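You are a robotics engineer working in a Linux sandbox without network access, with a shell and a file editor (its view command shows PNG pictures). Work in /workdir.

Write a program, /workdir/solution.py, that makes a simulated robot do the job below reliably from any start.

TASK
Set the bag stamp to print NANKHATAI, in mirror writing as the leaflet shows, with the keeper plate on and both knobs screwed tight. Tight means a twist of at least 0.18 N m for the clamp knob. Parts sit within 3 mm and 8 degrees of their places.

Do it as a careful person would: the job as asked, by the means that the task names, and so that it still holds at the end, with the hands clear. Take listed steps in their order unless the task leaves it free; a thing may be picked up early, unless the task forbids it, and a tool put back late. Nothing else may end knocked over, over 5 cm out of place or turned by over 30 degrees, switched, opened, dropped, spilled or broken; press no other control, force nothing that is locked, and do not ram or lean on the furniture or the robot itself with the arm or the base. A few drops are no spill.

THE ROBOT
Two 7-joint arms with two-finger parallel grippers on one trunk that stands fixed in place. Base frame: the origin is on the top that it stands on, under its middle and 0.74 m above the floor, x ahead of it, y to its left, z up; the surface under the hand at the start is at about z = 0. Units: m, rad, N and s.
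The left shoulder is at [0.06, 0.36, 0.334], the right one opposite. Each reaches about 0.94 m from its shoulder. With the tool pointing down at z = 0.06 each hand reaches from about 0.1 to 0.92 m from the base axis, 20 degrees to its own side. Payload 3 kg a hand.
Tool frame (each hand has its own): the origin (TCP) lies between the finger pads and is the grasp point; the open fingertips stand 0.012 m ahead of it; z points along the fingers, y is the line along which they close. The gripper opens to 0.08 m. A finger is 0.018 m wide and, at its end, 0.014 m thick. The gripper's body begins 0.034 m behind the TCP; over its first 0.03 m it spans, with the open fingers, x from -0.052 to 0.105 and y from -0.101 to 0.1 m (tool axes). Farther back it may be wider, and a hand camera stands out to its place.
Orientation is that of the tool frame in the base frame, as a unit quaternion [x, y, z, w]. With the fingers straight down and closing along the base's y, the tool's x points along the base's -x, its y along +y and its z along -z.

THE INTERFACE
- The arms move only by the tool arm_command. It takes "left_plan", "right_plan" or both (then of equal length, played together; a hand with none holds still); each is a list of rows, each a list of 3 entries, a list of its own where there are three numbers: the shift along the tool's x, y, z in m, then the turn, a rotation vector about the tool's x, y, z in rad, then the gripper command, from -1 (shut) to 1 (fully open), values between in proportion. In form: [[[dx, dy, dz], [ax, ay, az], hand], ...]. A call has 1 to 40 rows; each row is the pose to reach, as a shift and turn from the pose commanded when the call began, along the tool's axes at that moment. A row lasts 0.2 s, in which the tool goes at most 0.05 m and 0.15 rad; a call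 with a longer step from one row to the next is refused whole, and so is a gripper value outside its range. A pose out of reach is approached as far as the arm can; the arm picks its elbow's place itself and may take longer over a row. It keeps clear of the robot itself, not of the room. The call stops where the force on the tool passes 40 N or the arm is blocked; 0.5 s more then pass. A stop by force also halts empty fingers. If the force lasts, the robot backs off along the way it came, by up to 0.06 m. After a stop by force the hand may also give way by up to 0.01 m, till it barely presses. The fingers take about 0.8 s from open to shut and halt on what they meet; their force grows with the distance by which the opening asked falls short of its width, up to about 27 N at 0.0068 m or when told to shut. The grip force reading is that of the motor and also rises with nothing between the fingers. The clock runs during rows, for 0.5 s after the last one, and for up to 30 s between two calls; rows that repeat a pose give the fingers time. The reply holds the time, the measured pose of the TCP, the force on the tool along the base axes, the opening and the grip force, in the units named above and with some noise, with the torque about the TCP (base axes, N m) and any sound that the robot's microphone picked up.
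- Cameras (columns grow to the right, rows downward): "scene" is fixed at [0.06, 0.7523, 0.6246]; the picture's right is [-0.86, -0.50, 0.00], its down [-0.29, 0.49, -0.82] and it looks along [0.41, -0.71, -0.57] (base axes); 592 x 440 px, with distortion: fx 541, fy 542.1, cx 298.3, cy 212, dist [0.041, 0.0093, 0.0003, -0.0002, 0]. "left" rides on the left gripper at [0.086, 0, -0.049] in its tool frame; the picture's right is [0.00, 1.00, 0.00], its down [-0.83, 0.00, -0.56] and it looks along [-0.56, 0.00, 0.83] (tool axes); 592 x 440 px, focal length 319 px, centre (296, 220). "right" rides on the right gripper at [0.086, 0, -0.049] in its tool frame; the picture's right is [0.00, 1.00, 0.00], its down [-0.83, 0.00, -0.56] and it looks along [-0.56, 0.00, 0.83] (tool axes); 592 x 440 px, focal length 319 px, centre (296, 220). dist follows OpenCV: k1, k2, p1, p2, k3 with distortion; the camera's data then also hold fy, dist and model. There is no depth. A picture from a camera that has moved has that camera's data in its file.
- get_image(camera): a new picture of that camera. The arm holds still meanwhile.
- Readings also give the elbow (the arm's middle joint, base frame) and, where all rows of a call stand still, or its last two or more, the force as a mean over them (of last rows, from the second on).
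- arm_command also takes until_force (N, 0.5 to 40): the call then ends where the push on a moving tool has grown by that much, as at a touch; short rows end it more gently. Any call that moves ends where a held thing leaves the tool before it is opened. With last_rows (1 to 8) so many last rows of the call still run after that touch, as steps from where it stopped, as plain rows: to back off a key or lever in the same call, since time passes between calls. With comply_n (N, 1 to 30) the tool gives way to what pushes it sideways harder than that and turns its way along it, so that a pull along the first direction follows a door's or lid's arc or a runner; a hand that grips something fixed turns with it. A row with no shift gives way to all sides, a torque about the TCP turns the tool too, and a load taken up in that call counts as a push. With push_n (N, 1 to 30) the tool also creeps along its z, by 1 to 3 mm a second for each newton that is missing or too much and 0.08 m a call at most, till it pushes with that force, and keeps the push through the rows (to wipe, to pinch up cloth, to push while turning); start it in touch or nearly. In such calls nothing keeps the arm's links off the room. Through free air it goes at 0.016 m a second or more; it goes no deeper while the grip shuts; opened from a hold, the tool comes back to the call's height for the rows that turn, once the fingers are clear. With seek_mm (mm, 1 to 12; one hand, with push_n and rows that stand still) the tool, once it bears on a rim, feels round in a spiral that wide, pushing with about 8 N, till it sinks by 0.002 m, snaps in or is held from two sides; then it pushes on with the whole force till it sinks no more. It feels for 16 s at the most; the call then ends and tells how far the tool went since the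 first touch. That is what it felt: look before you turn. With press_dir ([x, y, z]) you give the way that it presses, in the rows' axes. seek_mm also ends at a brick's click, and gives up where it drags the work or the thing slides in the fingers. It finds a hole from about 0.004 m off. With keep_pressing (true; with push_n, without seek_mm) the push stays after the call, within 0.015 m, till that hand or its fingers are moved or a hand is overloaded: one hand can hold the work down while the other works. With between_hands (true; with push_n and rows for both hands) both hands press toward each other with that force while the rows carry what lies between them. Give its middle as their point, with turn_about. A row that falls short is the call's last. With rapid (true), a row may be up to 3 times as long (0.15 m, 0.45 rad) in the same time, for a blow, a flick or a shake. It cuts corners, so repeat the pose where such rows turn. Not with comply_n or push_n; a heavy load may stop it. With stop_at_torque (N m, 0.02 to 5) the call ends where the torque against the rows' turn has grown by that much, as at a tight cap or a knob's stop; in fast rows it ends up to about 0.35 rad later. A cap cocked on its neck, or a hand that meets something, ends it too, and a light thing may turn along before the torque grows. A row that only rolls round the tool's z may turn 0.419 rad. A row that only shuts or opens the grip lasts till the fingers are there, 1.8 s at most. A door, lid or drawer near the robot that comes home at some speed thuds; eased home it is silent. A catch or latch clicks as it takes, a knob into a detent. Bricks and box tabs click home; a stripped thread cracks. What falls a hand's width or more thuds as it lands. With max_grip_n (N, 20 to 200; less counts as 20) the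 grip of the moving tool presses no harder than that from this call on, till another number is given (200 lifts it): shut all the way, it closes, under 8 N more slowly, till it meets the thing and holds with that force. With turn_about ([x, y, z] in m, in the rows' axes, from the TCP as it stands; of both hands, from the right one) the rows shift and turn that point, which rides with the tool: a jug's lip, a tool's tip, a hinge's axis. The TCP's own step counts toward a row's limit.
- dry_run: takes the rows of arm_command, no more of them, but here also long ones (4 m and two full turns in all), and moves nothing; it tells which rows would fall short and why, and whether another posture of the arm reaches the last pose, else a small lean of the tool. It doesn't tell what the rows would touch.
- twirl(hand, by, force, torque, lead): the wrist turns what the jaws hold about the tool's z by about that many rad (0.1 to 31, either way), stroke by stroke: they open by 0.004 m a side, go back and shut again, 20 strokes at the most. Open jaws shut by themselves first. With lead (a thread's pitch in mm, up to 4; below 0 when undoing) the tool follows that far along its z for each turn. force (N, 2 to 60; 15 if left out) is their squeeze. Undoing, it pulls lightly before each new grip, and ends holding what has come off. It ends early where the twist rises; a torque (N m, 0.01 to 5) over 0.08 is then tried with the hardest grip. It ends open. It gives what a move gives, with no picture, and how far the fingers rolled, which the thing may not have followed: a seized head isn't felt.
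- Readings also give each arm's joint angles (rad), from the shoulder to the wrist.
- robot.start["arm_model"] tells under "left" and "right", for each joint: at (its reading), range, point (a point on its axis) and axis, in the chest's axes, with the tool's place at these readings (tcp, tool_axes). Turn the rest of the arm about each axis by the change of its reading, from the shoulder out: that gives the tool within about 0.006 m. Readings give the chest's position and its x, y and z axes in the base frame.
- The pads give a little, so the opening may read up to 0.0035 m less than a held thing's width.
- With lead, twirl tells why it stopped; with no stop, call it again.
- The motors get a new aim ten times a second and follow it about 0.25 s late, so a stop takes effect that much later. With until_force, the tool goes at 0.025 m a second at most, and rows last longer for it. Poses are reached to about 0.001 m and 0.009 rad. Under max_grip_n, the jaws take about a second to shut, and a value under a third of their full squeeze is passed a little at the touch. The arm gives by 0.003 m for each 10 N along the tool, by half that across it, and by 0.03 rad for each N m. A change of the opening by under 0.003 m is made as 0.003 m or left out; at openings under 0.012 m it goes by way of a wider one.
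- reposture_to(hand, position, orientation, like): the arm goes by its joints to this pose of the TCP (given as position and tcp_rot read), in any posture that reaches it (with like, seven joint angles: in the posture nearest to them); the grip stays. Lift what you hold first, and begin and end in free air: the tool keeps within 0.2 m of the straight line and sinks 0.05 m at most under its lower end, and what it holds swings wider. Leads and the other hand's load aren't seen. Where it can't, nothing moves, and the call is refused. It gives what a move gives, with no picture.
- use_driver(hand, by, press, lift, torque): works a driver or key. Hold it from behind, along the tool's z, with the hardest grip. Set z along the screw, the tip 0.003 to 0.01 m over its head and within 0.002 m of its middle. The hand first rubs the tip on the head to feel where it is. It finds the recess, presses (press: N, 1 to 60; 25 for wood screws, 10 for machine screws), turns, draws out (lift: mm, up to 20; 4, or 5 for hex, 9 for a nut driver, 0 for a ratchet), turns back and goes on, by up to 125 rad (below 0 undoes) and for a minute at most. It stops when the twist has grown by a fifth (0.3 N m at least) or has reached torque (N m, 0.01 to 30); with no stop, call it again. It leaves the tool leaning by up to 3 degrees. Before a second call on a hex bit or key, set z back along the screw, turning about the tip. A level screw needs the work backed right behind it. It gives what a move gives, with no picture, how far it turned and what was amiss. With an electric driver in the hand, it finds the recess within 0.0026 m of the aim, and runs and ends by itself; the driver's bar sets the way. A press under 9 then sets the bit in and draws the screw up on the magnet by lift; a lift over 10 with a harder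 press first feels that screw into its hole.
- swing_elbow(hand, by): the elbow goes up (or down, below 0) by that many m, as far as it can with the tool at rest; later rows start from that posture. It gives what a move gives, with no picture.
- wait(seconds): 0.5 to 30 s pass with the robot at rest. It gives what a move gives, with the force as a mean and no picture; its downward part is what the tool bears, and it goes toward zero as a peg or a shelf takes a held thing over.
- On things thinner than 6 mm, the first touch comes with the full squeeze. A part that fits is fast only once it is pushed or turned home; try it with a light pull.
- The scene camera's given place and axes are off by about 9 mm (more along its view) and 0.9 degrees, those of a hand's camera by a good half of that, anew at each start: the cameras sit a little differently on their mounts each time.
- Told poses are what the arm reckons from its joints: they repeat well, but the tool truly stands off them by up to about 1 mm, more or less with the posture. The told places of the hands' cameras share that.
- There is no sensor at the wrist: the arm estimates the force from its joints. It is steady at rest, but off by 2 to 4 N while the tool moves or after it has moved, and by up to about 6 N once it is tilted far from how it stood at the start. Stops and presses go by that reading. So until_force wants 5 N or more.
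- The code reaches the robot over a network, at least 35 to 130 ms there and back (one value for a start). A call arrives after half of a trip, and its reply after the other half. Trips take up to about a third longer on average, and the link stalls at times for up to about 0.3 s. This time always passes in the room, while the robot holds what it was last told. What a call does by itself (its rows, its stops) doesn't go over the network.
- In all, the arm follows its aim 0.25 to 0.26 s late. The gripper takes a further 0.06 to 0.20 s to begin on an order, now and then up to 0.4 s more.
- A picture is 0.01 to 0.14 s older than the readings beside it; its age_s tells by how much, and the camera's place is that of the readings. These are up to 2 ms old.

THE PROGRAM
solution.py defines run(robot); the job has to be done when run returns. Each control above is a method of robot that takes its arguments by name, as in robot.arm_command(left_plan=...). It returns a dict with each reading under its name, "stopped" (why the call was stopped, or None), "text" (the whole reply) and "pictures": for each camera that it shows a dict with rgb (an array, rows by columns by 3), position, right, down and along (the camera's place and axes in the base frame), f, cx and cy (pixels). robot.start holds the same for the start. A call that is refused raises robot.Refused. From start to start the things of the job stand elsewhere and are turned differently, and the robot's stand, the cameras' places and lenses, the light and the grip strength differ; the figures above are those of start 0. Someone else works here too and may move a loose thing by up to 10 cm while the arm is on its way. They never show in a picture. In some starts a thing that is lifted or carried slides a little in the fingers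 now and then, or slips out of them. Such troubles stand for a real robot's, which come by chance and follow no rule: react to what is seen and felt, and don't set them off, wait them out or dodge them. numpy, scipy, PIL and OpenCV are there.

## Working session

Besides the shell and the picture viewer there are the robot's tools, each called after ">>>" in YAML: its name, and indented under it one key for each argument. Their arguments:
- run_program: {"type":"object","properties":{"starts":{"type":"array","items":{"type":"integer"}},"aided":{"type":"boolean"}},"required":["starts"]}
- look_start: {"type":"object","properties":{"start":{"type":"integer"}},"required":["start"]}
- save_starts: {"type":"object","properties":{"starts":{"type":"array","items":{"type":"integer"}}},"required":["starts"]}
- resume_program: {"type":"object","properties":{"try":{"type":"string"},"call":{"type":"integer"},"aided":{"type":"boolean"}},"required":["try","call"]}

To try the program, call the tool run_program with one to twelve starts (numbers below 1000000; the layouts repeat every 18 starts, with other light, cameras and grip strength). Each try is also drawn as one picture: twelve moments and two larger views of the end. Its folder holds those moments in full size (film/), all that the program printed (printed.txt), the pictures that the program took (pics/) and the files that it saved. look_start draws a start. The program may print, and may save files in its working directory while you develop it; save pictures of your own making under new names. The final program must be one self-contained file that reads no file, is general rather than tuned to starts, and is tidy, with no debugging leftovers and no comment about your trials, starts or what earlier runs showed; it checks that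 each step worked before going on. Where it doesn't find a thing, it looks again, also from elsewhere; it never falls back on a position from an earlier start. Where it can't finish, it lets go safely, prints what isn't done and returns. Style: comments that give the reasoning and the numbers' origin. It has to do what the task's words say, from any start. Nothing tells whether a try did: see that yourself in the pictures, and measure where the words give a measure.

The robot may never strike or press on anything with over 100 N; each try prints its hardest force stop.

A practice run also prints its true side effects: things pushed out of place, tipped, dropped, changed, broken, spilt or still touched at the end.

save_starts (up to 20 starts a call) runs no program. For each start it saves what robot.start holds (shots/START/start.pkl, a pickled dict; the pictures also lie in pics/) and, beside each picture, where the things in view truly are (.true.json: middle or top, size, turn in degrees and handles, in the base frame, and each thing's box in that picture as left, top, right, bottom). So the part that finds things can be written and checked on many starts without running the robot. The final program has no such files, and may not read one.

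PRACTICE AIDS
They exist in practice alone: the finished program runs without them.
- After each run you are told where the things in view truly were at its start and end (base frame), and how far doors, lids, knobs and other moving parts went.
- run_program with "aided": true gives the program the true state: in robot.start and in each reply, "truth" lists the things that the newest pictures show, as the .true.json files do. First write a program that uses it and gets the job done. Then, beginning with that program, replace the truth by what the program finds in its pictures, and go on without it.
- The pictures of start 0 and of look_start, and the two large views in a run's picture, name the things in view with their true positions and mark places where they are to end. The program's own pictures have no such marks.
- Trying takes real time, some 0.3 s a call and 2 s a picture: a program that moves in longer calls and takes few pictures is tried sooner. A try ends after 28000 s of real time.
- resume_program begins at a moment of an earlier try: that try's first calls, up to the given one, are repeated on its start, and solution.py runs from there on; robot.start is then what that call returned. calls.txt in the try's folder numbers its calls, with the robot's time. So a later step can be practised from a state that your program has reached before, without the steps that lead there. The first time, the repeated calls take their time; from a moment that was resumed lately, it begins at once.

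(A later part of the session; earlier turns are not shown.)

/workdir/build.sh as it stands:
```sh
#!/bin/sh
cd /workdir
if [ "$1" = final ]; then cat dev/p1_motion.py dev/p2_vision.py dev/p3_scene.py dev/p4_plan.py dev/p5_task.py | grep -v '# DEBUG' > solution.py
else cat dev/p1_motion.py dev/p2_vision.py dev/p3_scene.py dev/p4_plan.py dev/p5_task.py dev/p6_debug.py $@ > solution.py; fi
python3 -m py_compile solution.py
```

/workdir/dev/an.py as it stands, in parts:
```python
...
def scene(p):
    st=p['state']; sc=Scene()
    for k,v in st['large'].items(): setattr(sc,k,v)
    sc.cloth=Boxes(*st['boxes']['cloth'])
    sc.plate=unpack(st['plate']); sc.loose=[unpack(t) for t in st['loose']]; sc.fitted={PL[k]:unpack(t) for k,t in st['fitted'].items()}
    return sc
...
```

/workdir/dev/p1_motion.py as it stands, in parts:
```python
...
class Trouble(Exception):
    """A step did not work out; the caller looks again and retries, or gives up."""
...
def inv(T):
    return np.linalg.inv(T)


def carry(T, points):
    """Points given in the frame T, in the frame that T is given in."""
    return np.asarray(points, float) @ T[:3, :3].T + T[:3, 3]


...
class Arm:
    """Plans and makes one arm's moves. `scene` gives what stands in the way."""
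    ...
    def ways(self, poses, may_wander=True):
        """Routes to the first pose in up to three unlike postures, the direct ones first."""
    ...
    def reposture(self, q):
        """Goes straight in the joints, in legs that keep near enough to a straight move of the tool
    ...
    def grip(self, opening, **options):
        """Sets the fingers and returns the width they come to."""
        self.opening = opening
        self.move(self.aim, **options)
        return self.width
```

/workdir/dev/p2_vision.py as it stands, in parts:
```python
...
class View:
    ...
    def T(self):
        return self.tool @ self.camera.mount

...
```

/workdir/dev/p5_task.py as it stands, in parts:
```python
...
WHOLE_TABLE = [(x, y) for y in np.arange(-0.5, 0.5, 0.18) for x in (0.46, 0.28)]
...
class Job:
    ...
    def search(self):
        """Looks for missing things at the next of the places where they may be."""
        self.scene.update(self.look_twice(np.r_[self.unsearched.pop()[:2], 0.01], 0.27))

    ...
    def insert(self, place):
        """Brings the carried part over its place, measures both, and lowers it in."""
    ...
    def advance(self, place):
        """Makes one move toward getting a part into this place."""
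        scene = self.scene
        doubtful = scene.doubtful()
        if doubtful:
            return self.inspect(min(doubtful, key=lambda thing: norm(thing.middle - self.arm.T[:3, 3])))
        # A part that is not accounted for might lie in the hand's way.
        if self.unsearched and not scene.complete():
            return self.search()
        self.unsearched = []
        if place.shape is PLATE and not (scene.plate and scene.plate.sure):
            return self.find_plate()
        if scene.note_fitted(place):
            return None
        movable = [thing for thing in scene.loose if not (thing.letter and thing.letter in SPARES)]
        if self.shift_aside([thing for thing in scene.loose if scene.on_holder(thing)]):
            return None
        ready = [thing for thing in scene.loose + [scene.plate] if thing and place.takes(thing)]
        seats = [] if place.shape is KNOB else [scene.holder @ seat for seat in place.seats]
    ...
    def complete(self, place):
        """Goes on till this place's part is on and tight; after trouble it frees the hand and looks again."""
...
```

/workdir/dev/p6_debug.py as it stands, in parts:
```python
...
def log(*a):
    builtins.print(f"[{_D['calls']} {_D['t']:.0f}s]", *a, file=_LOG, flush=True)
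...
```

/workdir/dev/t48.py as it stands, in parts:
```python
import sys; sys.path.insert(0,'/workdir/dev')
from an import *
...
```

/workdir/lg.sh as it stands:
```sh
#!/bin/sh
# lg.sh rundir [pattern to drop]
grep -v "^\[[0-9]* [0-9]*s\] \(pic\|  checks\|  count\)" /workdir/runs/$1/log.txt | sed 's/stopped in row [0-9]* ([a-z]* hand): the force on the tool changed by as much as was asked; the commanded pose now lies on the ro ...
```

```bash
cd /workdir; export OMP_NUM_THREADS=1; python3 - <<'E'
import sys; sys.path.insert(0,'/workdir/dev'); from sub import *
sub(5,'''        if self.unsearched and not scene.complete():
            return self.search()
        self.unsearched = []
''','''        if scene.complete():
            self.unsearched = list(WHOLE_TABLE)
        elif self.unsearched:
            return self.search()
''')
E
cat > dev/e30.py <<'E'


# ---- stress test: let things fall on the way, to exercise the recovery ----
import os, re
_S = int(re.findall(r"\d+", os.path.basename(os.getcwd()))[-1]) if "start" in os.path.basename(os.getcwd()) else int(time.time() * 1000) % 1000
_R = np.random.default_rng(_S)
_DROPS = {}
def _choose(start):
    r = np.random.default_rng(int(abs(start["left_position"][0]) * 1e5) + int(abs(start["right_position"][1]) * 1e5))
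    kinds = [("block", int(r.integers(2, 9)), r.choice([1.0, r.uniform(0.6, 1)])), ("plate", 9, r.uniform(0.2, 1)), ("knob", int(r.integers(10, 12)), r.choice([1.0, r.uniform(0.3, 1)]))]
    for k in r.permutation(3)[:2]: _DROPS[kinds[k][1]] = kinds[k][2]
    log("DROPS", _DROPS)
_go = Arm.go
def _go2(self, poses):
    job = _D["job"]
    if not _D.get("chosen"): _D["chosen"] = 1; _choose(job.robot.start)
    n = len(job.scene.fitted)
    if job.carried and n in _DROPS and traceback.extract_stack()[-2].name == "insert":
        f = _DROPS.pop(n); path = [self.q] + next(self.ways(poses))
        L = np.r_[0, np.cumsum([np.abs(b - a).max() for a, b in zip(path, path[1:])])]
        for k in range(1, len(path)):
            part = min((f * L[-1] - L[k - 1]) / (L[k] - L[k - 1]), 1)
            if part > 0.01: self.reposture(path[k - 1] + part * (path[k] - path[k - 1]))
        log("TESTDROP", job.carried, f, self.T[:3, 3], "in holder", carry(inv(job.scene.holder), self.T[:3, 3]))
        self.grip(self.width + 0.006); self.grip(0)
        raise Trouble("test drop")
    return _go(self, poses)
Arm.go = _go2
E
./build.sh dev/e30.py
```

```text
(no output)
```

>>> run_program:
  starts: [36,38,39,40,42,44,48,51,53]
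  aided: true

```text
start 36: the program ran to its end; ended at 1449 s after 918 calls; force stops 0; side effects: none; picture: runs/026_start36/film.png
truly, at the start (base frame, m): stamp holder middle [0.305, -0.105, 0.017], turned 152.0 degrees; letter n block middle [0.2, 0.206, 0.007], turned 52.0 degrees; letter a block middle [0.486, 0.326, 0.011], turned -71.0 degrees; letter n block middle [0.267, 0.27, 0.024], turned -124.0 degrees; letter k block middle [0.22, 0.095, 0.016], turned -93.0 degrees; letter h block middle [0.261, 0.116, 0.024], turned -32.0 degrees; letter a block middle [0.322, 0.355, 0.011], turned -164.0 degrees; letter t block middle [0.264, 0.31, 0.024], turned 10.0 degrees; letter a block middle [0.394, 0.063, 0.011], turned -174.0 degrees; letter i block middle [0.229, 0.291, 0.024], turned 174.0 degrees; keeper plate middle [0.363, -0.321, 0.022], turned -11.0 degrees; clamp knob middle [0.302, -0.248, 0.014], turned -153.0 degrees; clamp knob middle [0.275, -0.372, 0.014], turned -4.0 degrees; stamp leaflet middle [0.629, -0.112, 0.133], turned -89.0 degrees; letter l block middle [0.406, 0.236, 0.024], turned -91.0 degrees; letter board middle [0.336, 0.212, 0.004], turned -91.0 degrees
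truly, at the end (base frame, m): stamp holder middle [0.304, -0.107, 0.017], turned 151.0 degrees; letter n block middle [0.335, -0.124, 0.024], turned 151.0 degrees; letter n block middle [0.367, -0.142, 0.024], turned -29.0 degrees; letter k block middle [0.32, -0.115, 0.024], turned -29.0 degrees; letter h block middle [0.304, -0.107, 0.024], turned -29.0 degrees; letter a block middle [0.256, -0.081, 0.024], turned -29.0 degrees; letter t block middle [0.272, -0.09, 0.024], turned -29.0 degrees; letter a block middle [0.288, -0.098, 0.024], turned -29.0 degrees; letter i block middle [0.241, -0.072, 0.024], turned -29.0 degrees; keeper plate middle [0.304, -0.106, 0.02], turned -29.0 degrees; clamp knob middle [0.405, -0.162, 0.028], turned 10.0 degrees; clamp knob middle [0.203, -0.051, 0.028], turned 40.0 degrees; red towel middle [0.47, -0.584, 0.021], its own corners [[0.528, -0.678, 0.004], [0.454, -0.611, 0.001], [0.38, -0.579, 0.005], [0.515, -0.52, 0.007]], 20% lying open
the left arm was stopped on its way: stopped (left hand): the held thing left the tool; the commanded pose is now the measured one
the block was lost on the way
test drop
the block A was lost on the way
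knob 1 is stuck short of the plate
test drop
the knob was lost on the way
The stamp is set to print NANKHATAI.

start 38: the program ran to its end; ended at 1130 s after 724 calls; force stops 0; side effects: none; picture: runs/026_start38/film.png
truly, at the start (base frame, m): stamp holder middle [0.3, 0.006, 0.017], turned -19.0 degrees; letter n block middle [0.354, 0.293, 0.024], turned 94.0 degrees; letter a block middle [0.33, 0.365, 0.024], turned 121.0 degrees; letter n block middle [0.369, 0.455, 0.024], turned 36.0 degrees; letter k block middle [0.275, 0.435, 0.024], turned -107.0 degrees; letter h block middle [0.34, 0.331, 0.024], turned 115.0 degrees; letter a block middle [0.377, 0.248, 0.016], turned -23.0 degrees; letter t block middle [0.418, 0.465, 0.024], turned 130.0 degrees; letter a block middle [0.19, 0.453, 0.007], turned -13.0 degrees; letter i block middle [0.418, 0.349, 0.024], turned 111.0 degrees; keeper plate middle [0.355, -0.165, 0.022], turned 0.0 degrees; clamp knob middle [0.421, -0.232, 0.014], turned -71.0 degrees; clamp knob middle [0.387, -0.104, 0.014], turned 142.0 degrees; stamp leaflet middle [0.616, 0.08, 0.133], turned -88.0 degrees; letter l block middle [0.403, 0.416, 0.024], turned -83.0 degrees; letter board middle [0.337, 0.382, 0.004], turned -83.0 degrees
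truly, at the end (base frame, m): stamp holder middle [0.299, 0.006, 0.017], turned -19.0 degrees; letter n block middle [0.367, -0.017, 0.024], turned 161.0 degrees; letter a block middle [0.281, 0.012, 0.024], turned -19.0 degrees; letter n block middle [0.333, -0.006, 0.024], turned -19.0 degrees; letter k block middle [0.316, 0.0, 0.024], turned -19.0 degrees; letter h block middle [0.299, 0.006, 0.024], turned 161.0 degrees; letter a block middle [0.35, -0.011, 0.024], turned -19.0 degrees; letter t block middle [0.265, 0.018, 0.024], turned -19.0 degrees; letter a block middle [0.247, 0.024, 0.024], turned -19.0 degrees; letter i block middle [0.23, 0.029, 0.024], turned 161.0 degrees; keeper plate middle [0.299, 0.006, 0.02], turned -18.0 degrees; clamp knob middle [0.407, -0.032, 0.028], turned -62.0 degrees; clamp knob middle [0.19, 0.043, 0.028], turned -8.0 degrees; letter l block middle [0.403, 0.416, 0.024], turned -83.0 degrees; red towel middle [0.47, -0.434, 0.021], its own corners [[0.528, -0.528, 0.004], [0.454, -0.46, 0.001], [0.38, -0.429, 0.005], [0.516, -0.37, 0.007]], 20% lying open; letter board middle [0.337, 0.382, 0.004], turned -83.0 degrees
test drop
the block A was lost on the way
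test drop
the knob was lost on the way
The stamp is set to print NANKHATAI.

start 39: the program ran to its end; ended at 1374 s after 867 calls; force stops 0; side effects: none; picture: runs/026_start39/film.png
truly, at the start (base frame, m): stamp holder middle [0.303, -0.138, 0.017], turned 8.0 degrees; letter n block middle [0.285, 0.264, 0.024], turned 13.0 degrees; letter a block middle [0.417, 0.3, 0.024], turned 173.0 degrees; letter n block middle [0.243, 0.269, 0.024], turned 131.0 degrees; letter k block middle [0.483, 0.269, 0.011], turned 79.0 degrees; letter h block middle [0.325, 0.131, 0.024], turned -121.0 degrees; letter a block middle [0.382, 0.159, 0.024], turned -48.0 degrees; letter t block middle [0.279, 0.071, 0.007], turned -141.0 degrees; letter a block middle [0.404, 0.079, 0.007], turned 68.0 degrees; letter i block middle [0.463, 0.239, 0.007], turned -170.0 degrees; keeper plate middle [0.352, -0.297, 0.022], turned 1.0 degrees; clamp knob middle [0.233, -0.409, 0.011], turned -57.0 degrees; clamp knob middle [0.309, -0.351, 0.014], turned -156.0 degrees; letter l block middle [0.405, 0.235, 0.024], turned -90.0 degrees; stamp leaflet middle [0.622, -0.031, 0.133], turned -92.0 degrees; letter board middle [0.335, 0.21, 0.004], turned -90.0 degrees
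truly, at the end (base frame, m): stamp holder middle [0.303, -0.139, 0.017], turned 8.0 degrees; letter n block middle [0.232, -0.149, 0.024], turned 8.0 degrees; letter a block middle [0.357, -0.132, 0.024], turned -172.0 degrees; letter n block middle [0.268, -0.144, 0.024], turned -172.0 degrees; letter k block middle [0.286, -0.142, 0.024], turned -172.0 degrees; letter h block middle [0.303, -0.139, 0.024], turned 9.0 degrees; letter a block middle [0.25, -0.147, 0.024], turned -172.0 degrees; letter t block middle [0.339, -0.134, 0.024], turned -172.0 degrees; letter a block middle [0.321, -0.137, 0.024], turned -172.0 degrees; letter i block middle [0.374, -0.129, 0.024], turned 8.0 degrees; keeper plate middle [0.303, -0.139, 0.02], turned 8.0 degrees; clamp knob middle [0.417, -0.123, 0.028], turned -4.0 degrees; clamp knob middle [0.19, -0.155, 0.028], turned -113.0 degrees; red towel middle [0.47, -0.584, 0.021], its own corners [[0.528, -0.678, 0.004], [0.454, -0.611, 0.001], [0.38, -0.579, 0.005], [0.515, -0.52, 0.007]], 20% lying open
the left arm was stopped on its way: stopped (left hand): the held thing left the tool; the commanded pose is now the measured one
the block T was lost on the way
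test drop
the block I was lost on the way
test drop
the knob was lost on the way
The stamp is set to print NANKHATAI.

start 40: the program ran to its end; ended at 1666 s after 954 calls; force stops 0; side effects: none; picture: runs/026_start40/film.png
truly, at the start (base frame, m): stamp holder middle [0.309, 0.056, 0.017], turned -158.0 degrees; letter n block middle [0.31, 0.327, 0.024], turned -46.0 degrees; letter a block middle [0.366, 0.354, 0.024], turned -55.0 degrees; letter n block middle [0.385, 0.461, 0.011], turned 162.0 degrees; letter k block middle [0.325, 0.368, 0.024], turned 120.0 degrees; letter h block middle [0.26, 0.181, 0.007], turned -118.0 degrees; letter a block middle [0.226, 0.345, 0.024], turned 35.0 degrees; letter t block middle [0.324, 0.461, 0.011], turned 177.0 degrees; letter a block middle [0.332, 0.155, 0.007], turned 20.0 degrees; letter i block middle [0.313, 0.242, 0.024], turned 28.0 degrees; keeper plate middle [0.343, -0.203, 0.022], turned 1.0 degrees; clamp knob middle [0.293, -0.147, 0.014], turned 135.0 degrees; clamp knob middle [0.248, -0.329, 0.006], turned 129.0 degrees; stamp leaflet middle [0.609, -0.041, 0.133], turned -90.0 degrees; letter l block middle [0.405, 0.335, 0.024], turned -90.0 degrees; letter board middle [0.335, 0.31, 0.004], turned -90.0 degrees
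truly, at the end (base frame, m): stamp holder middle [0.307, 0.054, 0.017], turned -158.0 degrees; letter n block middle [0.241, 0.027, 0.024], turned 22.0 degrees; letter a block middle [0.258, 0.034, 0.024], turned -158.0 degrees; letter n block middle [0.274, 0.041, 0.024], turned 22.0 degrees; letter k block middle [0.291, 0.047, 0.024], turned -158.0 degrees; letter h block middle [0.308, 0.054, 0.024], turned 22.0 degrees; letter a block middle [0.324, 0.061, 0.024], turned -158.0 degrees; letter t block middle [0.341, 0.067, 0.024], turned -158.0 degrees; letter a block middle [0.358, 0.074, 0.024], turned -158.0 degrees; letter i block middle [0.374, 0.08, 0.024], turned -158.0 degrees; keeper plate middle [0.352, -0.085, 0.002], turned 11.0 degrees; clamp knob middle [0.23, 0.14, 0.006], turned -156.0 degrees; clamp knob middle [0.248, -0.329, 0.006], turned 129.0 degrees; red towel middle [0.47, -0.484, 0.021], its own corners [[0.528, -0.578, 0.004], [0.454, -0.51, 0.001], [0.38, -0.479, 0.005], [0.516, -0.42, 0.007]], 20% lying open; letter l block middle [0.405, 0.335, 0.024], turned -90.0 degrees
the block isn't where it was
there is no room to take the block that way
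test drop
the plate was lost on the way
nothing can be taken for the keeper plate
nothing can be taken for the keeper plate
nothing can be taken for the keeper plate
nothing can be taken for the keeper plate
nothing can be taken for the keeper plate
nothing can be taken for the keeper plate
nothing can be taken for the keeper plate
nothing can be taken for the keeper plate
nothing can be taken for the keeper plate
nothing can be taken for the keeper plate
nothing can be taken for the keeper plate
giving up on the keeper plate
Not done: the keeper plate is not on; knob 1 is not on; knob 2 is not on

start 42: the program ran to its end; ended at 1187 s after 678 calls; force stops 0; side effects: none; picture: runs/026_start42/film.png
truly, at the start (base frame, m): stamp holder middle [0.306, 0.035, 0.017], turned -9.0 degrees; letter n block middle [0.232, 0.412, 0.024], turned 160.0 degrees; letter a block middle [0.183, 0.366, 0.007], turned 150.0 degrees; letter n block middle [0.194, 0.315, 0.007], turned -154.0 degrees; letter k block middle [0.271, 0.386, 0.024], turned -48.0 degrees; letter h block middle [0.484, 0.351, 0.007], turned -129.0 degrees; letter a block middle [0.325, 0.214, 0.024], turned 9.0 degrees; letter t block middle [0.188, 0.223, 0.011], turned -90.0 degrees; letter a block middle [0.326, 0.388, 0.024], turned -136.0 degrees; letter i block middle [0.471, 0.246, 0.007], turned -77.0 degrees; keeper plate middle [0.349, -0.244, 0.022], turned 3.0 degrees; clamp knob middle [0.262, -0.19, 0.014], turned -58.0 degrees; clamp knob middle [0.307, -0.312, 0.014], turned -34.0 degrees; stamp leaflet middle [0.622, -0.069, 0.133], turned -92.0 degrees; letter l block middle [0.405, 0.335, 0.024], turned -90.0 degrees; letter board middle [0.335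, 0.31, 0.004], turned -90.0 degrees
truly, at the end (base frame, m): stamp holder middle [0.306, 0.035, 0.017], turned -9.0 degrees; letter n block middle [0.377, 0.024, 0.024], turned 171.0 degrees; letter a block middle [0.426, 0.486, 0.016], turned 20.0 degrees; letter n block middle [0.134, 0.331, 0.007], turned 165.0 degrees; letter k block middle [0.271, 0.386, 0.024], turned -48.0 degrees; letter h block middle [0.5, 0.35, 0.016], turned -120.0 degrees; letter a block middle [0.325, 0.214, 0.024], turned 9.0 degrees; letter t block middle [0.29, -0.056, 0.016], turned -170.0 degrees; letter a block middle [0.359, 0.026, 0.024], turned -9.0 degrees; letter i block middle [0.514, 0.289, 0.016], turned -120.0 degrees; keeper plate middle [0.349, -0.244, 0.022], turned 3.0 degrees; clamp knob middle [0.262, -0.19, 0.014], turned -58.0 degrees; clamp knob middle [0.307, -0.312, 0.014], turned -34.0 degrees; red towel middle [0.47, -0.484, 0.021], its own corners [[0.528, -0.578, 0.004], [0.454, -0.51, 0.001], [0.38, -0.479, 0.005], [0.516, -0.42, 0.007]], 20% lying open; letter l block middle [0.405, 0.335, 0.024], turned -90.0 degrees
the block isn't where it was
the left arm refuses reposture_to: it found no way there; nothing moved
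the left arm refuses reposture_to: it found no way there; nothing moved
nothing can be taken for letter 3 (N)
nothing can be taken for letter 3 (N)
nothing can be taken for letter 3 (N)
nothing can be taken for letter 3 (N)
nothing can be taken for letter 3 (N)
giving up on letter 3 (N)
Not done: letter 3 (N) is not on; letter 4 (K) is not on; letter 5 (H) is not on; letter 6 (A) is not on; letter 7 (T) is not on; letter 8 (A) is not on; letter 9 (I) is not on; the keeper plate is not on; knob 1 is not on; knob 2 is not on

start 44: the program ran to its end; ended at 1454 s after 879 calls; force stops 0; side effects: none; picture: runs/026_start44/film.png
truly, at the start (base frame, m): stamp holder middle [0.357, -0.198, 0.017], turned 165.0 degrees; letter n block middle [0.479, -0.014, 0.016], turned -50.0 degrees; letter a block middle [0.321, 0.07, 0.024], turned 18.0 degrees; letter n block middle [0.323, 0.139, 0.024], turned -131.0 degrees; letter k block middle [0.227, 0.069, 0.024], turned -138.0 degrees; letter h block middle [0.377, 0.044, 0.024], turned -113.0 degrees; letter a block middle [0.248, 0.184, 0.024], turned 179.0 degrees; letter t block middle [0.285, 0.014, 0.024], turned 129.0 degrees; letter a block middle [0.433, 0.243, 0.007], turned -21.0 degrees; letter i block middle [0.311, 0.249, 0.007], turned -54.0 degrees; keeper plate middle [0.355, -0.415, 0.022], turned 0.0 degrees; clamp knob middle [0.237, -0.525, 0.011], turned 34.0 degrees; clamp knob middle [0.335, -0.354, 0.014], turned 18.0 degrees; stamp leaflet middle [0.621, -0.175, 0.133], turned -90.0 degrees; keeper board middle [0.355, -0.435, 0.01], turned -90.0 degrees; letter l block middle [0.405, 0.135, 0.024], turned -90.0 degrees
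truly, at the end (base frame, m): stamp holder middle [0.358, -0.198, 0.017], turned 165.0 degrees; letter n block middle [0.392, -0.208, 0.024], turned -15.0 degrees; letter a block middle [0.41, -0.212, 0.024], turned -15.0 degrees; letter n block middle [0.427, -0.217, 0.024], turned 165.0 degrees; letter k block middle [0.375, -0.203, 0.024], turned -15.0 degrees; letter h block middle [0.358, -0.199, 0.024], turned 165.0 degrees; letter a block middle [0.341, -0.194, 0.024], turned -15.0 degrees; letter t block middle [0.323, -0.189, 0.024], turned -15.0 degrees; letter a block middle [0.306, -0.185, 0.024], turned -15.0 degrees; letter i block middle [0.289, -0.179, 0.024], turned 165.0 degrees; keeper plate middle [0.373, -0.277, 0.002], turned -10.0 degrees; clamp knob middle [0.237, -0.525, 0.011], turned 34.0 degrees; clamp knob middle [0.395, -0.055, 0.006], turned 24.0 degrees; keeper board middle [0.355, -0.435, 0.01], turned -90.0 degrees
the left hand is stuck: stopped in row 5 (left hand): the held thing left the tool; the commanded pose is now the measured one
the block N was lost on the way
there is no room to take the block N that way
test drop
the plate was lost on the way
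nothing can be taken for the keeper plate
nothing can be taken for the keeper plate
nothing can be taken for the keeper plate
nothing can be taken for the keeper plate
nothing can be taken for the keeper plate
nothing can be taken for the keeper plate
nothing can be taken for the keeper plate
nothing can be taken for the keeper plate
nothing can be taken for the keeper plate
nothing can be taken for the keeper plate
giving up on the keeper plate
Not done: the keeper plate is not on; knob 1 is not on; knob 2 is not on

start 48: the program ran to its end; ended at 1318 s after 818 calls; force stops 0; side effects: none; picture: runs/026_start48/film.png
truly, at the start (base frame, m): stamp holder middle [0.307, -0.066, 0.017], turned 154.0 degrees; letter n block middle [0.43, 0.326, 0.013], turned -90.0 degrees; letter a block middle [0.309, 0.243, 0.024], turned -18.0 degrees; letter n block middle [0.198, 0.242, 0.007], turned -174.0 degrees; letter k block middle [0.478, 0.151, 0.007], turned -32.0 degrees; letter h block middle [0.316, 0.354, 0.011], turned 7.0 degrees; letter a block middle [0.412, 0.141, 0.024], turned 171.0 degrees; letter t block middle [0.188, 0.134, 0.011], turned 88.0 degrees; letter a block middle [0.365, 0.141, 0.024], turned -57.0 degrees; letter i block middle [0.383, 0.101, 0.024], turned -152.0 degrees; keeper plate middle [0.355, -0.315, 0.022], turned 0.0 degrees; clamp knob middle [0.352, -0.257, 0.014], turned -159.0 degrees; clamp knob middle [0.255, -0.44, 0.006], turned -167.0 degrees; stamp leaflet middle [0.62, -0.108, 0.133], turned -93.0 degrees; letter l block middle [0.405, 0.235, 0.024], turned -90.0 degrees; letter board middle [0.335, 0.21, 0.004], turned -90.0 degrees
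truly, at the end (base frame, m): stamp holder middle [0.308, -0.066, 0.017], turned 153.0 degrees; letter n block middle [0.372, -0.098, 0.024], turned 153.0 degrees; letter a block middle [0.259, -0.041, 0.024], turned -27.0 degrees; letter n block middle [0.34, -0.082, 0.024], turned -27.0 degrees; letter k block middle [0.324, -0.074, 0.024], turned -27.0 degrees; letter h block middle [0.308, -0.066, 0.024], turned 152.0 degrees; letter a block middle [0.356, -0.09, 0.024], turned -27.0 degrees; letter t block middle [0.276, -0.05, 0.024], turned -27.0 degrees; letter a block middle [0.292, -0.058, 0.024], turned -27.0 degrees; letter i block middle [0.244, -0.033, 0.024], turned 153.0 degrees; keeper plate middle [0.307, -0.066, 0.02], turned -27.0 degrees; clamp knob middle [0.41, -0.119, 0.028], turned 98.0 degrees; clamp knob middle [0.205, -0.013, 0.028], turned 142.0 degrees; red towel middle [0.47, -0.584, 0.021], its own corners [[0.528, -0.678, 0.004], [0.454, -0.611, 0.001], [0.38, -0.579, 0.005], [0.515, -0.52, 0.007]], 20% lying open
there is no room to take the block that way
there is no room to take the block that way
the left arm finds no way to [0.18 0.14 0.07]
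the left arm finds no way to [0.18 0.14 0.07]
test drop
the block A was lost on the way
test drop
the knob was lost on the way
The stamp is set to print NANKHATAI.

start 51: the program ran to its end; ended at 1601 s after 976 calls; force stops 0; side effects: none; picture: runs/026_start51/film.png
truly, at the start (base frame, m): stamp holder middle [0.332, 0.047, 0.017], turned 168.0 degrees; letter n block middle [0.308, 0.448, 0.007], turned -100.0 degrees; letter a block middle [0.192, 0.237, 0.007], turned 169.0 degrees; letter n block middle [0.416, 0.283, 0.024], turned -13.0 degrees; letter k block middle [0.402, 0.195, 0.013], turned 90.0 degrees; letter h block middle [0.201, 0.286, 0.007], turned 94.0 degrees; letter a block middle [0.37, 0.285, 0.024], turned -113.0 degrees; letter t block middle [0.2, 0.374, 0.007], turned 101.0 degrees; letter a block middle [0.337, 0.231, 0.024], turned 104.0 degrees; letter i block middle [0.327, 0.268, 0.024], turned -115.0 degrees; keeper plate middle [0.352, -0.176, 0.022], turned 10.0 degrees; clamp knob middle [0.238, -0.252, 0.014], turned -8.0 degrees; clamp knob middle [0.398, -0.342, 0.006], turned -18.0 degrees; stamp leaflet middle [0.623, -0.057, 0.133], turned -90.0 degrees; letter l block middle [0.405, 0.335, 0.024], turned -90.0 degrees; letter board middle [0.335, 0.31, 0.004], turned -90.0 degrees
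truly, at the end (base frame, m): stamp holder middle [0.332, 0.047, 0.017], turned 168.0 degrees; letter n block middle [0.368, 0.04, 0.024], turned -11.0 degrees; letter a block middle [0.314, 0.051, 0.024], turned -12.0 degrees; letter n block middle [0.403, 0.032, 0.024], turned -12.0 degrees; letter k block middle [0.349, 0.044, 0.024], turned -11.0 degrees; letter h block middle [0.332, 0.048, 0.024], turned -12.0 degrees; letter a block middle [0.385, 0.036, 0.024], turned -12.0 degrees; letter t block middle [0.296, 0.054, 0.024], turned -12.0 degrees; letter a block middle [0.279, 0.058, 0.024], turned -11.0 degrees; letter i block middle [0.261, 0.062, 0.024], turned 168.0 degrees; keeper plate middle [0.36, -0.111, 0.01], turned 3.0 degrees; clamp knob middle [0.238, -0.252, 0.014], turned -8.0 degrees; clamp knob middle [0.398, -0.342, 0.006], turned -18.0 degrees; red towel middle [0.47, -0.484, 0.021], its own corners [[0.528, -0.578, 0.004], [0.454, -0.511, 0.001], [0.38, -0.479, 0.005], [0.515, -0.42, 0.007]], 20% lying open; letter l block middle [0.405, 0.335, 0.024], turned -90.0 degrees
there is no room to take the block that way
the left arm refuses reposture_to: it found no way there; nothing moved
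test drop
the plate was lost on the way
nothing can be taken for the keeper plate
nothing can be taken for the keeper plate
nothing can be taken for the keeper plate
nothing can be taken for the keeper plate
nothing can be taken for the keeper plate
nothing can be taken for the keeper plate
nothing can be taken for the keeper plate
nothing can be taken for the keeper plate
nothing can be taken for the keeper plate
nothing can be taken for the keeper plate
nothing can be taken for the keeper plate
giving up on the keeper plate
Not done: the keeper plate is not on; knob 1 is not on; knob 2 is not on

start 53: the program ran to its end; ended at 1056 s after 698 calls; force stops 0; side effects: none; picture: runs/026_start53/film.png
truly, at the start (base frame, m): stamp holder middle [0.342, -0.06, 0.017], turned 46.0 degrees; letter n block middle [0.424, 0.158, 0.024], turned -46.0 degrees; letter a block middle [0.237, 0.129, 0.024], turned 150.0 degrees; letter n block middle [0.273, 0.162, 0.024], turned -98.0 degrees; letter k block middle [0.285, 0.289, 0.024], turned 87.0 degrees; letter h block middle [0.363, 0.297, 0.024], turned -96.0 degrees; letter a block middle [0.431, 0.198, 0.024], turned -178.0 degrees; letter t block middle [0.25, 0.319, 0.024], turned -175.0 degrees; letter a block middle [0.484, 0.311, 0.011], turned 102.0 degrees; letter i block middle [0.416, 0.117, 0.024], turned 21.0 degrees; keeper plate middle [0.355, -0.311, 0.022], turned 0.0 degrees; clamp knob middle [0.232, -0.255, 0.014], turned -17.0 degrees; clamp knob middle [0.327, -0.454, 0.006], turned -107.0 degrees; stamp leaflet middle [0.612, -0.08, 0.133], turned -89.0 degrees; keeper board middle [0.355, -0.331, 0.01], turned -90.0 degrees; letter l block middle [0.408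, 0.245, 0.024], turned -92.0 degrees
truly, at the end (base frame, m): stamp holder middle [0.338, -0.06, 0.017], turned 46.0 degrees; letter n block middle [0.313, -0.086, 0.024], turned 46.0 degrees; letter a block middle [0.3, -0.099, 0.024], turned -134.0 degrees; letter n block middle [0.288, -0.112, 0.024], turned 46.0 degrees; letter k block middle [0.326, -0.073, 0.024], turned -134.0 degrees; letter h block middle [0.338, -0.06, 0.024], turned 46.0 degrees; letter a block middle [0.35, -0.048, 0.024], turned -134.0 degrees; letter t block middle [0.363, -0.035, 0.024], turned -134.0 degrees; letter a block middle [0.376, -0.022, 0.024], turned -134.0 degrees; letter i block middle [0.388, -0.009, 0.024], turned -134.0 degrees; keeper plate middle [0.338, -0.061, 0.02], turned 46.0 degrees; clamp knob middle [0.418, 0.022, 0.028], turned -99.0 degrees; clamp knob middle [0.258, -0.142, 0.028], turned -75.0 degrees; red towel middle [0.47, -0.584, 0.021], its own corners [[0.528, -0.678, 0.004], [0.454, -0.61, 0.001], [0.38, -0.579, 0.005], [0.516, -0.52, 0.007]], 20% lying open
test drop
the block A was lost on the way
test drop
the knob was lost on the way
The stamp is set to print NANKHATAI.
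```

```bash
cd /workdir; export OMP_NUM_THREADS=1; ./lg.sh 026_start42 | cut -c1-170 | sed -n '18,140p'
```

```text
[67 112s]   new  knob@[ 306. -312.   14.] t0 <kn t0 e[-0.9  0.2  0. ]> 
[74 129s]   new  block A@[325. 214.  21.] t0 < a t0 e[-0.2  0.4 -0.5]> 
[74 129s]   new  block E@[264. 285.  21.] t0 < e t0 e[-0.6 -0.1 -0.5]> 
[74 129s]   new  block L@[403. 333.  21.] t0 < l t0 e[-1.6 -2.1 -0.5]> 
[80 142s]   new  block@[469. 248.   7.] t90 < i t90 e[0.8 0.2 0. ]> 
[80 142s]   new  block@[481. 347.   7.] t90 < h t90 e[-0.1 -2.5  0. ]> 
[87 154s]   new  block K@[270. 387.  21.] t0 < k t0 e[-0.8  0.9 -0.5]> 
[87 154s]   new  block A@[325. 389.  21.] t0 < a t0 e[-0.9  0.5 -0.5]> 
[87 154s]   new  block N@[231. 411.  21.] t0 < n t0 e[-0.8 -0.6 -0.5]> 
[92 164s]   new  block E@[264. 287.  21.] t0? < e t0 e[-0.7  1.9 -0.5]> 
[99 175s]   new  block@[191. 223.  12.] t98 < t t98 e[ 0.3 -0.1  0.1]> 
[99 175s]   new  block@[197. 313.   7.] t90 < n t90 e[-0.1 -1.8  0. ]> 
[99 175s]   new  block@[186. 363.   7.] t90? < a t90 e[ 0.3 -3.3  0. ]> 
[99 175s]   new  block E@[264. 284.  21.] t0 < e t0 e[-1.2 -1.1 -0.5]> 
[99 175s] route 1 False 2
[100 182s] clock 00:20:28 cpu 32 rss 245
[105 192s]   new  block E@[265. 287.  21.] t0? < e t0 e[-0.3  1.9 -0.5]> 
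[105 192s]   new  block@[197. 316.   7.] t90? < n t90 e[0.5 1.5 0. ]> 
[105 192s]   new  block@[186. 367.   7.] t90? < a t90 e[0.  0.1 0. ]> 
[113 205s]   new  block@[197. 315.   7.] t90 < n t90 e[0.3 1.  0. ]> 
[113 205s]   new  block E@[265. 286.  21.] t0 < e t0 e[-0.4  0.9 -0.5]> 
[113 205s]   new  block@[186. 364.   7.] t90 < a t90 e[ 0.6 -2.9  0. ]> 
[113 205s]   new  block@[191. 222.  12.] t98 < t t98 e[ 0.7 -0.9  0.1]> 
[113 205s]   new  block N@[232. 409.  21.] t0 < n t0 e[-0.4 -3.2 -0.5]> 
[113 205s] take block N [0.23 0.41 0.02] left c2.9 w19/29 tilt -9 roll -0 at [ 0.  0. 26.] low 20.7
[114 211s] route 1 False 1
[118 215s]   new  block K@[270. 387.  21.] t0? < k t0 e[-0.8  1.2 -0.5]> 
[121 221s] lower None above -0.1 [ 0.3 -0.6  1.1]
[123 224s] REFUSED reposture_to it found no way there; nothing moved
[129 231s] held block N 0.79 57 [ 0.13 -0.3   0.39] [ 0.23  0.   -0.15]
[129 231s] holder 0.82 125 [-0.64  0.92  0.12] -0.3851704290431686
[132 237s] lower TOUCH above 0.6 [-0.2 -0.2  1.8]
[136 241s] holder 0.88 221 [ 0.03 -0.2  -0.01] 0.28569245054871617
[136 241s] letter 1 (N) is on
[144 254s]   new  block K@[271. 387.  21.] t0 < k t0 e[-0.3  1.  -0.5]> 
[144 254s] take block A [0.33 0.39 0.02] left c2.4 w19/29 tilt 0 roll -0 at [-4.  0. 26.] low 22.0
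[152 265s] lower None above 0.1 [-0.4 -0.9  2.2]
[154 268s] REFUSED reposture_to it found no way there; nothing moved
[161 277s] held block A 0.98 49 [ 0.17 -0.39  0.74] [ 0.05  0.01 -0.01]
[161 277s] holder 0.79 172 [ 0.7  -1.48 -0.48] -0.059373709503844456
[164 283s] lower None above 0.5 [-0.6  0.6  5.7]
[168 287s] holder 0.7 157 [-1.78 -0.28  0.23] 0.24143049282188622
[168 287s] letter 2 (A) is on
[168 287s] take block [0.48 0.35 0.01] left c4.4 w19/29 tilt -30 roll -0 at [-10.   0.  26.] low 2.1
[178 305s] lower None above -0.1 [-1.5 -1.4  1.2]
[182 308s] held block 0.78 18 [-0.17 -0.   -0.27] [-0.05  0.    0.04]
[182 308s] put down block [0.5  0.36 0.03] tilt 57.9984596913986
[187 316s] held block 0.88 21 [ 0.02 -0.14  0.07] [ 0.02 -0.01 -0.01]
[189 321s] lower None above 0.8 [-2.3 -1.5  7.8]
[193 325s]   new  block L@[406. 336.  21.] t0? < l t0 e[ 1.3  0.7 -0.5]> 
[199 335s]   new  block L@[405. 335.  21.] t0 < l t0 e[-0.4  0.4 -0.5]> 
[199 335s] take block [0.47 0.25 0.01] left c4.7 w19/29 tilt -30 roll -0 at [-10.   0.  26.] low 2.1
[200 338s] clock 00:23:03 cpu 47 rss 245
[207 346s] lower None above 0.4 [-0.7 -0.7  1.4]
[211 350s] held block 0.79 19 [ 0.12 -0.17  0.21] [ 0.09 -0.   -0.05]
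[211 350s] put down block [0.51 0.28 0.03] tilt 58.00432693741569
[211 350s] route 0 True 2
[217 360s] held block 0.95 18 [ 0.72 -0.1  -2.31] [ 0.04 -2.24 -0.02]
[219 366s] lower None above 2.0 [-0.3 -0.2  7. ]
[223 370s] take block [0.19 0.22 0.01] left c10.4 w14/24 tilt -7 roll 0 at [-0.  6.  8.] low 5.1
[233 386s] lower None above -0.4 [-1.  -0.2  1.7]
[237 390s] held block 0.6 25 [-0.53  0.02 -0.25] [ 0.08 -3.14 -0.03]
[237 390s] put down block [0.22 0.13 0.02] tilt -3.8679770132329803
[242 398s] held block 0.7 28 [ 1.45 -0.1  -0.37] [ 0.05  5.21 -0.02]
[244 399s] held block 0.71 30 [ 0.02  0.01 -0.  ] [ 0.06  0.01 -0.01]
[244 399s] put down block [0.21 0.13 0.02] tilt -9.090706510948957
[248 404s] held block 0.8 32 [ 0.83 -0.08 -0.61] [ 0.09 -0.52 -0.04]
[250 410s] lower TOUCH above 1.5 [-0.5 -0.6  1.5]
[254 414s] take block [0.21 0.12 0.01] left c5.4 w14/24 tilt -32 roll 0 at [ 0.  8. 24.] low 1.9
[264 431s] lower None above 0.0 [0.3 0.  1.3]
[268 435s] held block 0.85 17 [ 0.16 -0.07  0.26] [ 0.05 -0.01 -0.03]
[268 435s] put down block [ 0.29 -0.06  0.03] tilt 59.009161483784666
[273 444s] held block 0.83 20 [-5.34 -0.1   6.64] [ 0.01  3.73 -0.01]
[275 445s] held block 0.83 20 [ 0.04 -0.02 -0.02] [-0.03  0.01  0.03]
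[275 445s] put down block [ 0.29 -0.06  0.03] tilt 62.26653959921549
[279 448s] held block 1.0 24 [-0.03 -0.   -0.  ] [-0.    0.02 -0.  ]
[281 453s] lower None above 0.1 [-1.7  0.   2.2]
[294 473s]   new  block T@[288. -56.  13.] t0 < t t0 e[-1.7  0.1 -0.5]> 
[294 473s] take block [0.2  0.31 0.01] left c11.7 w24/34 tilt -12 roll -0 at [-12.   0.   8.] low 5.4
[300 488s] clock 00:25:47 cpu 63 rss 245
[303 490s]   gone ['block@[196. 314.   7.] t90 ']
[303 490s] PRINT the block isn't where it was
[303 490s] route 1 False 2
[311 504s] find holder 0.57 [0.03 0.72 0.14] 0.07432649200282683
[312 508s] route 1 False 1
[317 518s] route 0 True 2
[329 539s]   new  block@[186. 366.   7.] t90? < a t90 e[ 0.4 -1.1  0. ]> 
[329 539s]   new  block@[139. 330.  10.] t74L? < n t90 e[2.8 0.4 4.1]> 
[330 546s] route 0 True 2
[334 555s]   new  block K@[269. 387.  21.] t0? < k t0 e[-2.1  0.6 -0.5]> 
[334 555s] route 1 False 1
[336 562s] route 1 False 1
[346 583s]   new  block E@[263. 286.  21.] t0? < e t0 e[-1.5  0.5 -0.5]> 
[355 598s]   new  block K@[270. 387.  21.] t0 < k t0 e[-1.   0.9 -0.5]> 
[355 598s]   new  block@[187. 366.   7.] t90 < a t90 e[ 1.3 -0.3  0. ]> 
[355 598s]   new  block E@[265. 287.  21.] t0 < e t0 e[ 0.2  2.3 -0.5]> 
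[355 598s] take block [0.19 0.37 0.01] left c12.0 w24/34 tilt -21 roll -0 at [-12.   0.   6.] low 4.6
[356 602s] REFUSED reposture_to it found no way there; nothing moved
[357 604s] REFUSED reposture_to it found no way there; nothing moved
[358 605s] REFUSED reposture_to it found no way there; nothing moved
[358 605s] PRINT the left arm refuses reposture_to: it found no way there; nothing moved
[366 618s] find holder 0.55 [0.02 0.08 0.06] -0.45661875054317036
[366 618s] take block [0.19 0.37 0.01] left c13.8 w24/34 tilt -12 roll -0 at [-10.   0.  -2.] low 3.4
[368 624s] REFUSED reposture_to it found no way there; nothing moved
[369 626s] REFUSED reposture_to it found no way there; nothing moved
[370 627s] REFUSED reposture_to it found no way there; nothing moved
[371 628s] REFUSED reposture_to it found no way there; nothing moved
[371 628s] PRINT the left arm refuses reposture_to: it found no way there; nothing moved
[379 640s] find holder 0.75 [-0.68 -0.75  0.05] 0.38060603363684636
[379 640s] take block [0.19 0.37 0.01] left c16.2 w24/34 tilt -24 roll -0 at [-12.   0.   6.] low 4.4
[380 643s] route 0 True 2
[389 660s] lower None above -0.3 [-2.3  0.   0.9]
[393 664s] held block 0.71 40 [-0.07 -0.24 -0.14] [0.19 0.01 0.02]
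[393 664s] put down block [0.42 0.46 0.02] tilt -24.01019068032204
[399 675s] held block 0.79 44 [ 0.29 -0.18 -0.47] [ 0.12  1.21 -0.02]
[400 678s] clock 00:29:05 cpu 89 rss 245
[401 680s] lower TOUCH above 1.3 [ 0.6 -0.7  0. ]
[405 684s] take block [0.43 0.47 0.01] left c4.6 w19/29 tilt -30 roll 0 at [-10.   0.  26.] low 2.1
[416 700s] lower None above -0.2 [-1.5 -0.3  0.8]
[420 703s] held block 0.95 18 [1.49 0.29 0.24] [-0.01  4.29 -0.  ]
[420 703s] put down block [0.43 0.49 0.03] tilt 55.709866172130354
[425 710s] held block 0.93 14 [-1.41  0.01  0.96] [-0.03  0.37  0.02]
[427 715s] lower None above 1.3 [-3.9 -1.1  8.1]
```

View /workdir/runs/026_start42/film.png

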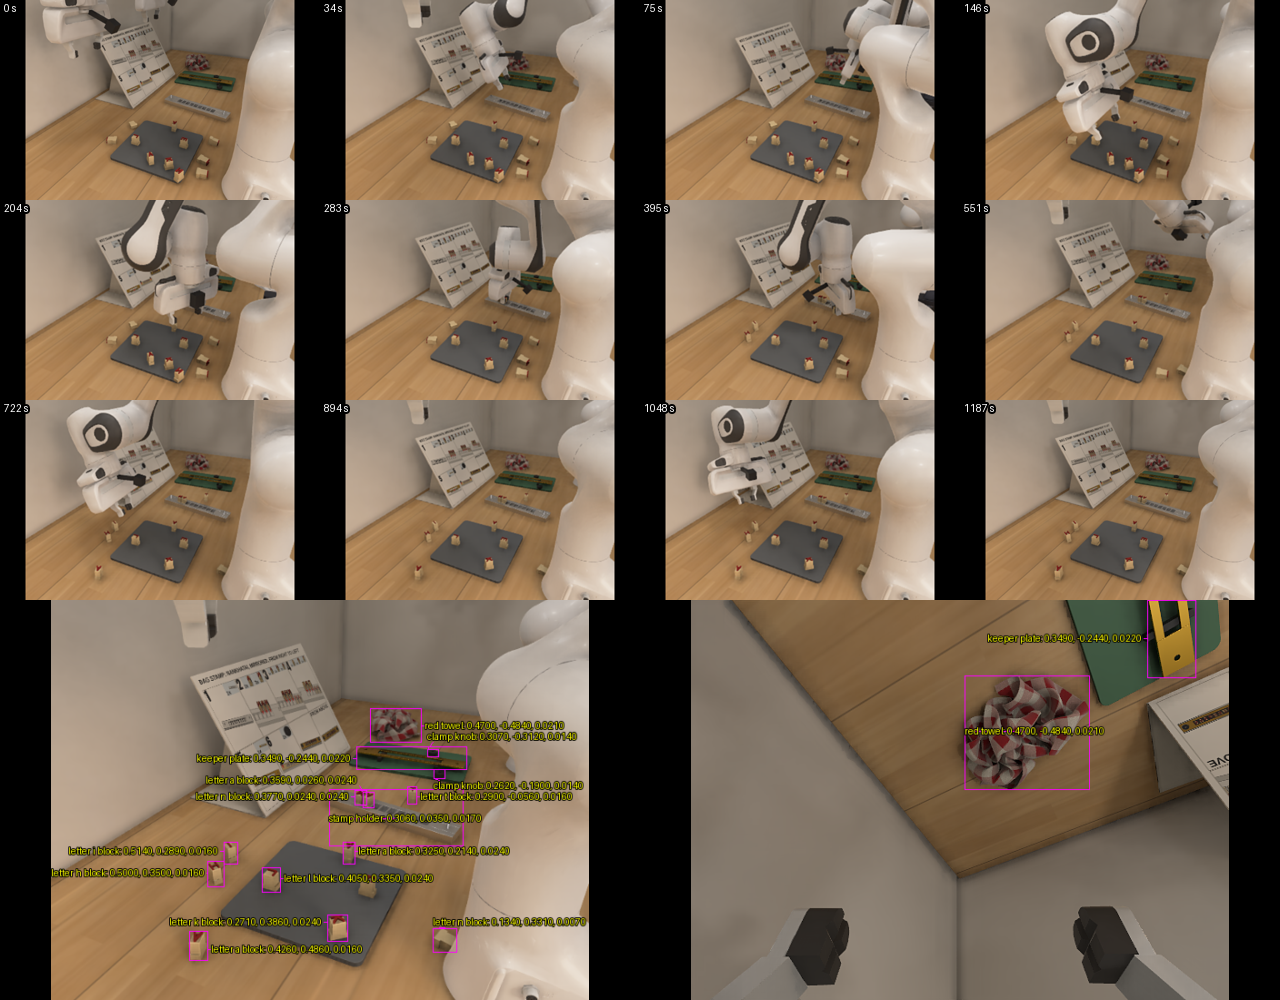

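```bash
cd /workdir; export OMP_NUM_THREADS=1; for s in 40 44 51; do grep -A14 TESTDROP runs/026_start$s/log.txt | cut -c1-200; done
```

```text
[523 834s] TESTDROP plate 0.4764543843695508 [ 0.37 -0.08  0.08] in holder [-0.    0.15  0.08]
[525 837s] PRINT test drop
[526 838s] PRINT the plate was lost on the way
[531 847s] pic 97 look left
[534 853s] pic 98 look left
[534 853s] find holder 0.92 [-0.07  0.9   0.04] -0.14436994823880697
[538 862s] pic 99 look right
[541 867s] pic 100 look right
[541 867s] take knob [ 0.29 -0.15  0.01] right c1.8 w25/35 tilt 0 roll 0 at [ 0.  0. 16.] low 12.0
[546 873s] pic 101 take right
[546 873s]   checks [('knob', 0.97, 67, 0.61, (0.5))]
[546 873s]   count 2 2 9 cpu 0.0
[549 879s] lower None above 0.3 [ 0.2 -1.   1.3]
[553 883s] pic 102 put_down right
[553 883s] held knob 0.98 56 [-0.07  0.42 -0.13] [-0.03  0.06  0.  ]
[436 677s] TESTDROP plate 0.6442205813937882 [ 0.39 -0.28  0.08] in holder [ 0.05 -0.07  0.08]
[438 679s] PRINT test drop
[439 680s] PRINT the plate was lost on the way
[442 686s] pic 83 look right
[445 692s] pic 84 look right
[445 692s] find holder 1.0 [-0.3   0.09  0.04] -0.20285050406833582
[448 699s] pic 85 look right
[451 704s] pic 86 look right
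[451 704s] take knob [ 0.34 -0.35  0.01] right c2.1 w25/35 tilt 6 roll 0 at [ 0.  0. 18.] low 13.1
[456 713s] pic 87 take right
[456 713s]   checks [('knob', 0.96, 66, 0.62, (0.3))]
[456 713s]   count 2 2 9 cpu 0.0
[459 718s] lower None above 0.4 [ 1.3 -1.2  0.4]
[463 722s] pic 88 put_down right
[463 722s] held knob 0.89 51 [-0.04 -0.06 -0.15] [ 0.03 -0.01  0.01]
[570 851s] TESTDROP plate 0.3033802904805658 [ 0.37 -0.11  0.07] in holder [ 0.07 -0.14  0.07]
[572 853s] PRINT test drop
[573 854s] PRINT the plate was lost on the way
[577 862s] pic 102 look left
[580 868s] pic 103 look left
[580 868s] find holder 1.0 [0.03 0.18 0.03] -0.09161128117634346
[584 875s] pic 104 look right
[587 880s] pic 105 look right
[587 880s] PRINT nothing can be taken for the keeper plate
[591 889s] pic 106 look left
[594 894s] pic 107 look left
[594 894s] find holder 1.0 [-0.08  0.15  0.08] 0.0034994379002789523
[597 899s] pic 108 look left
[600 906s] clock 00:33:17 cpu 77 rss 249
[601 906s] pic 109 look left
```

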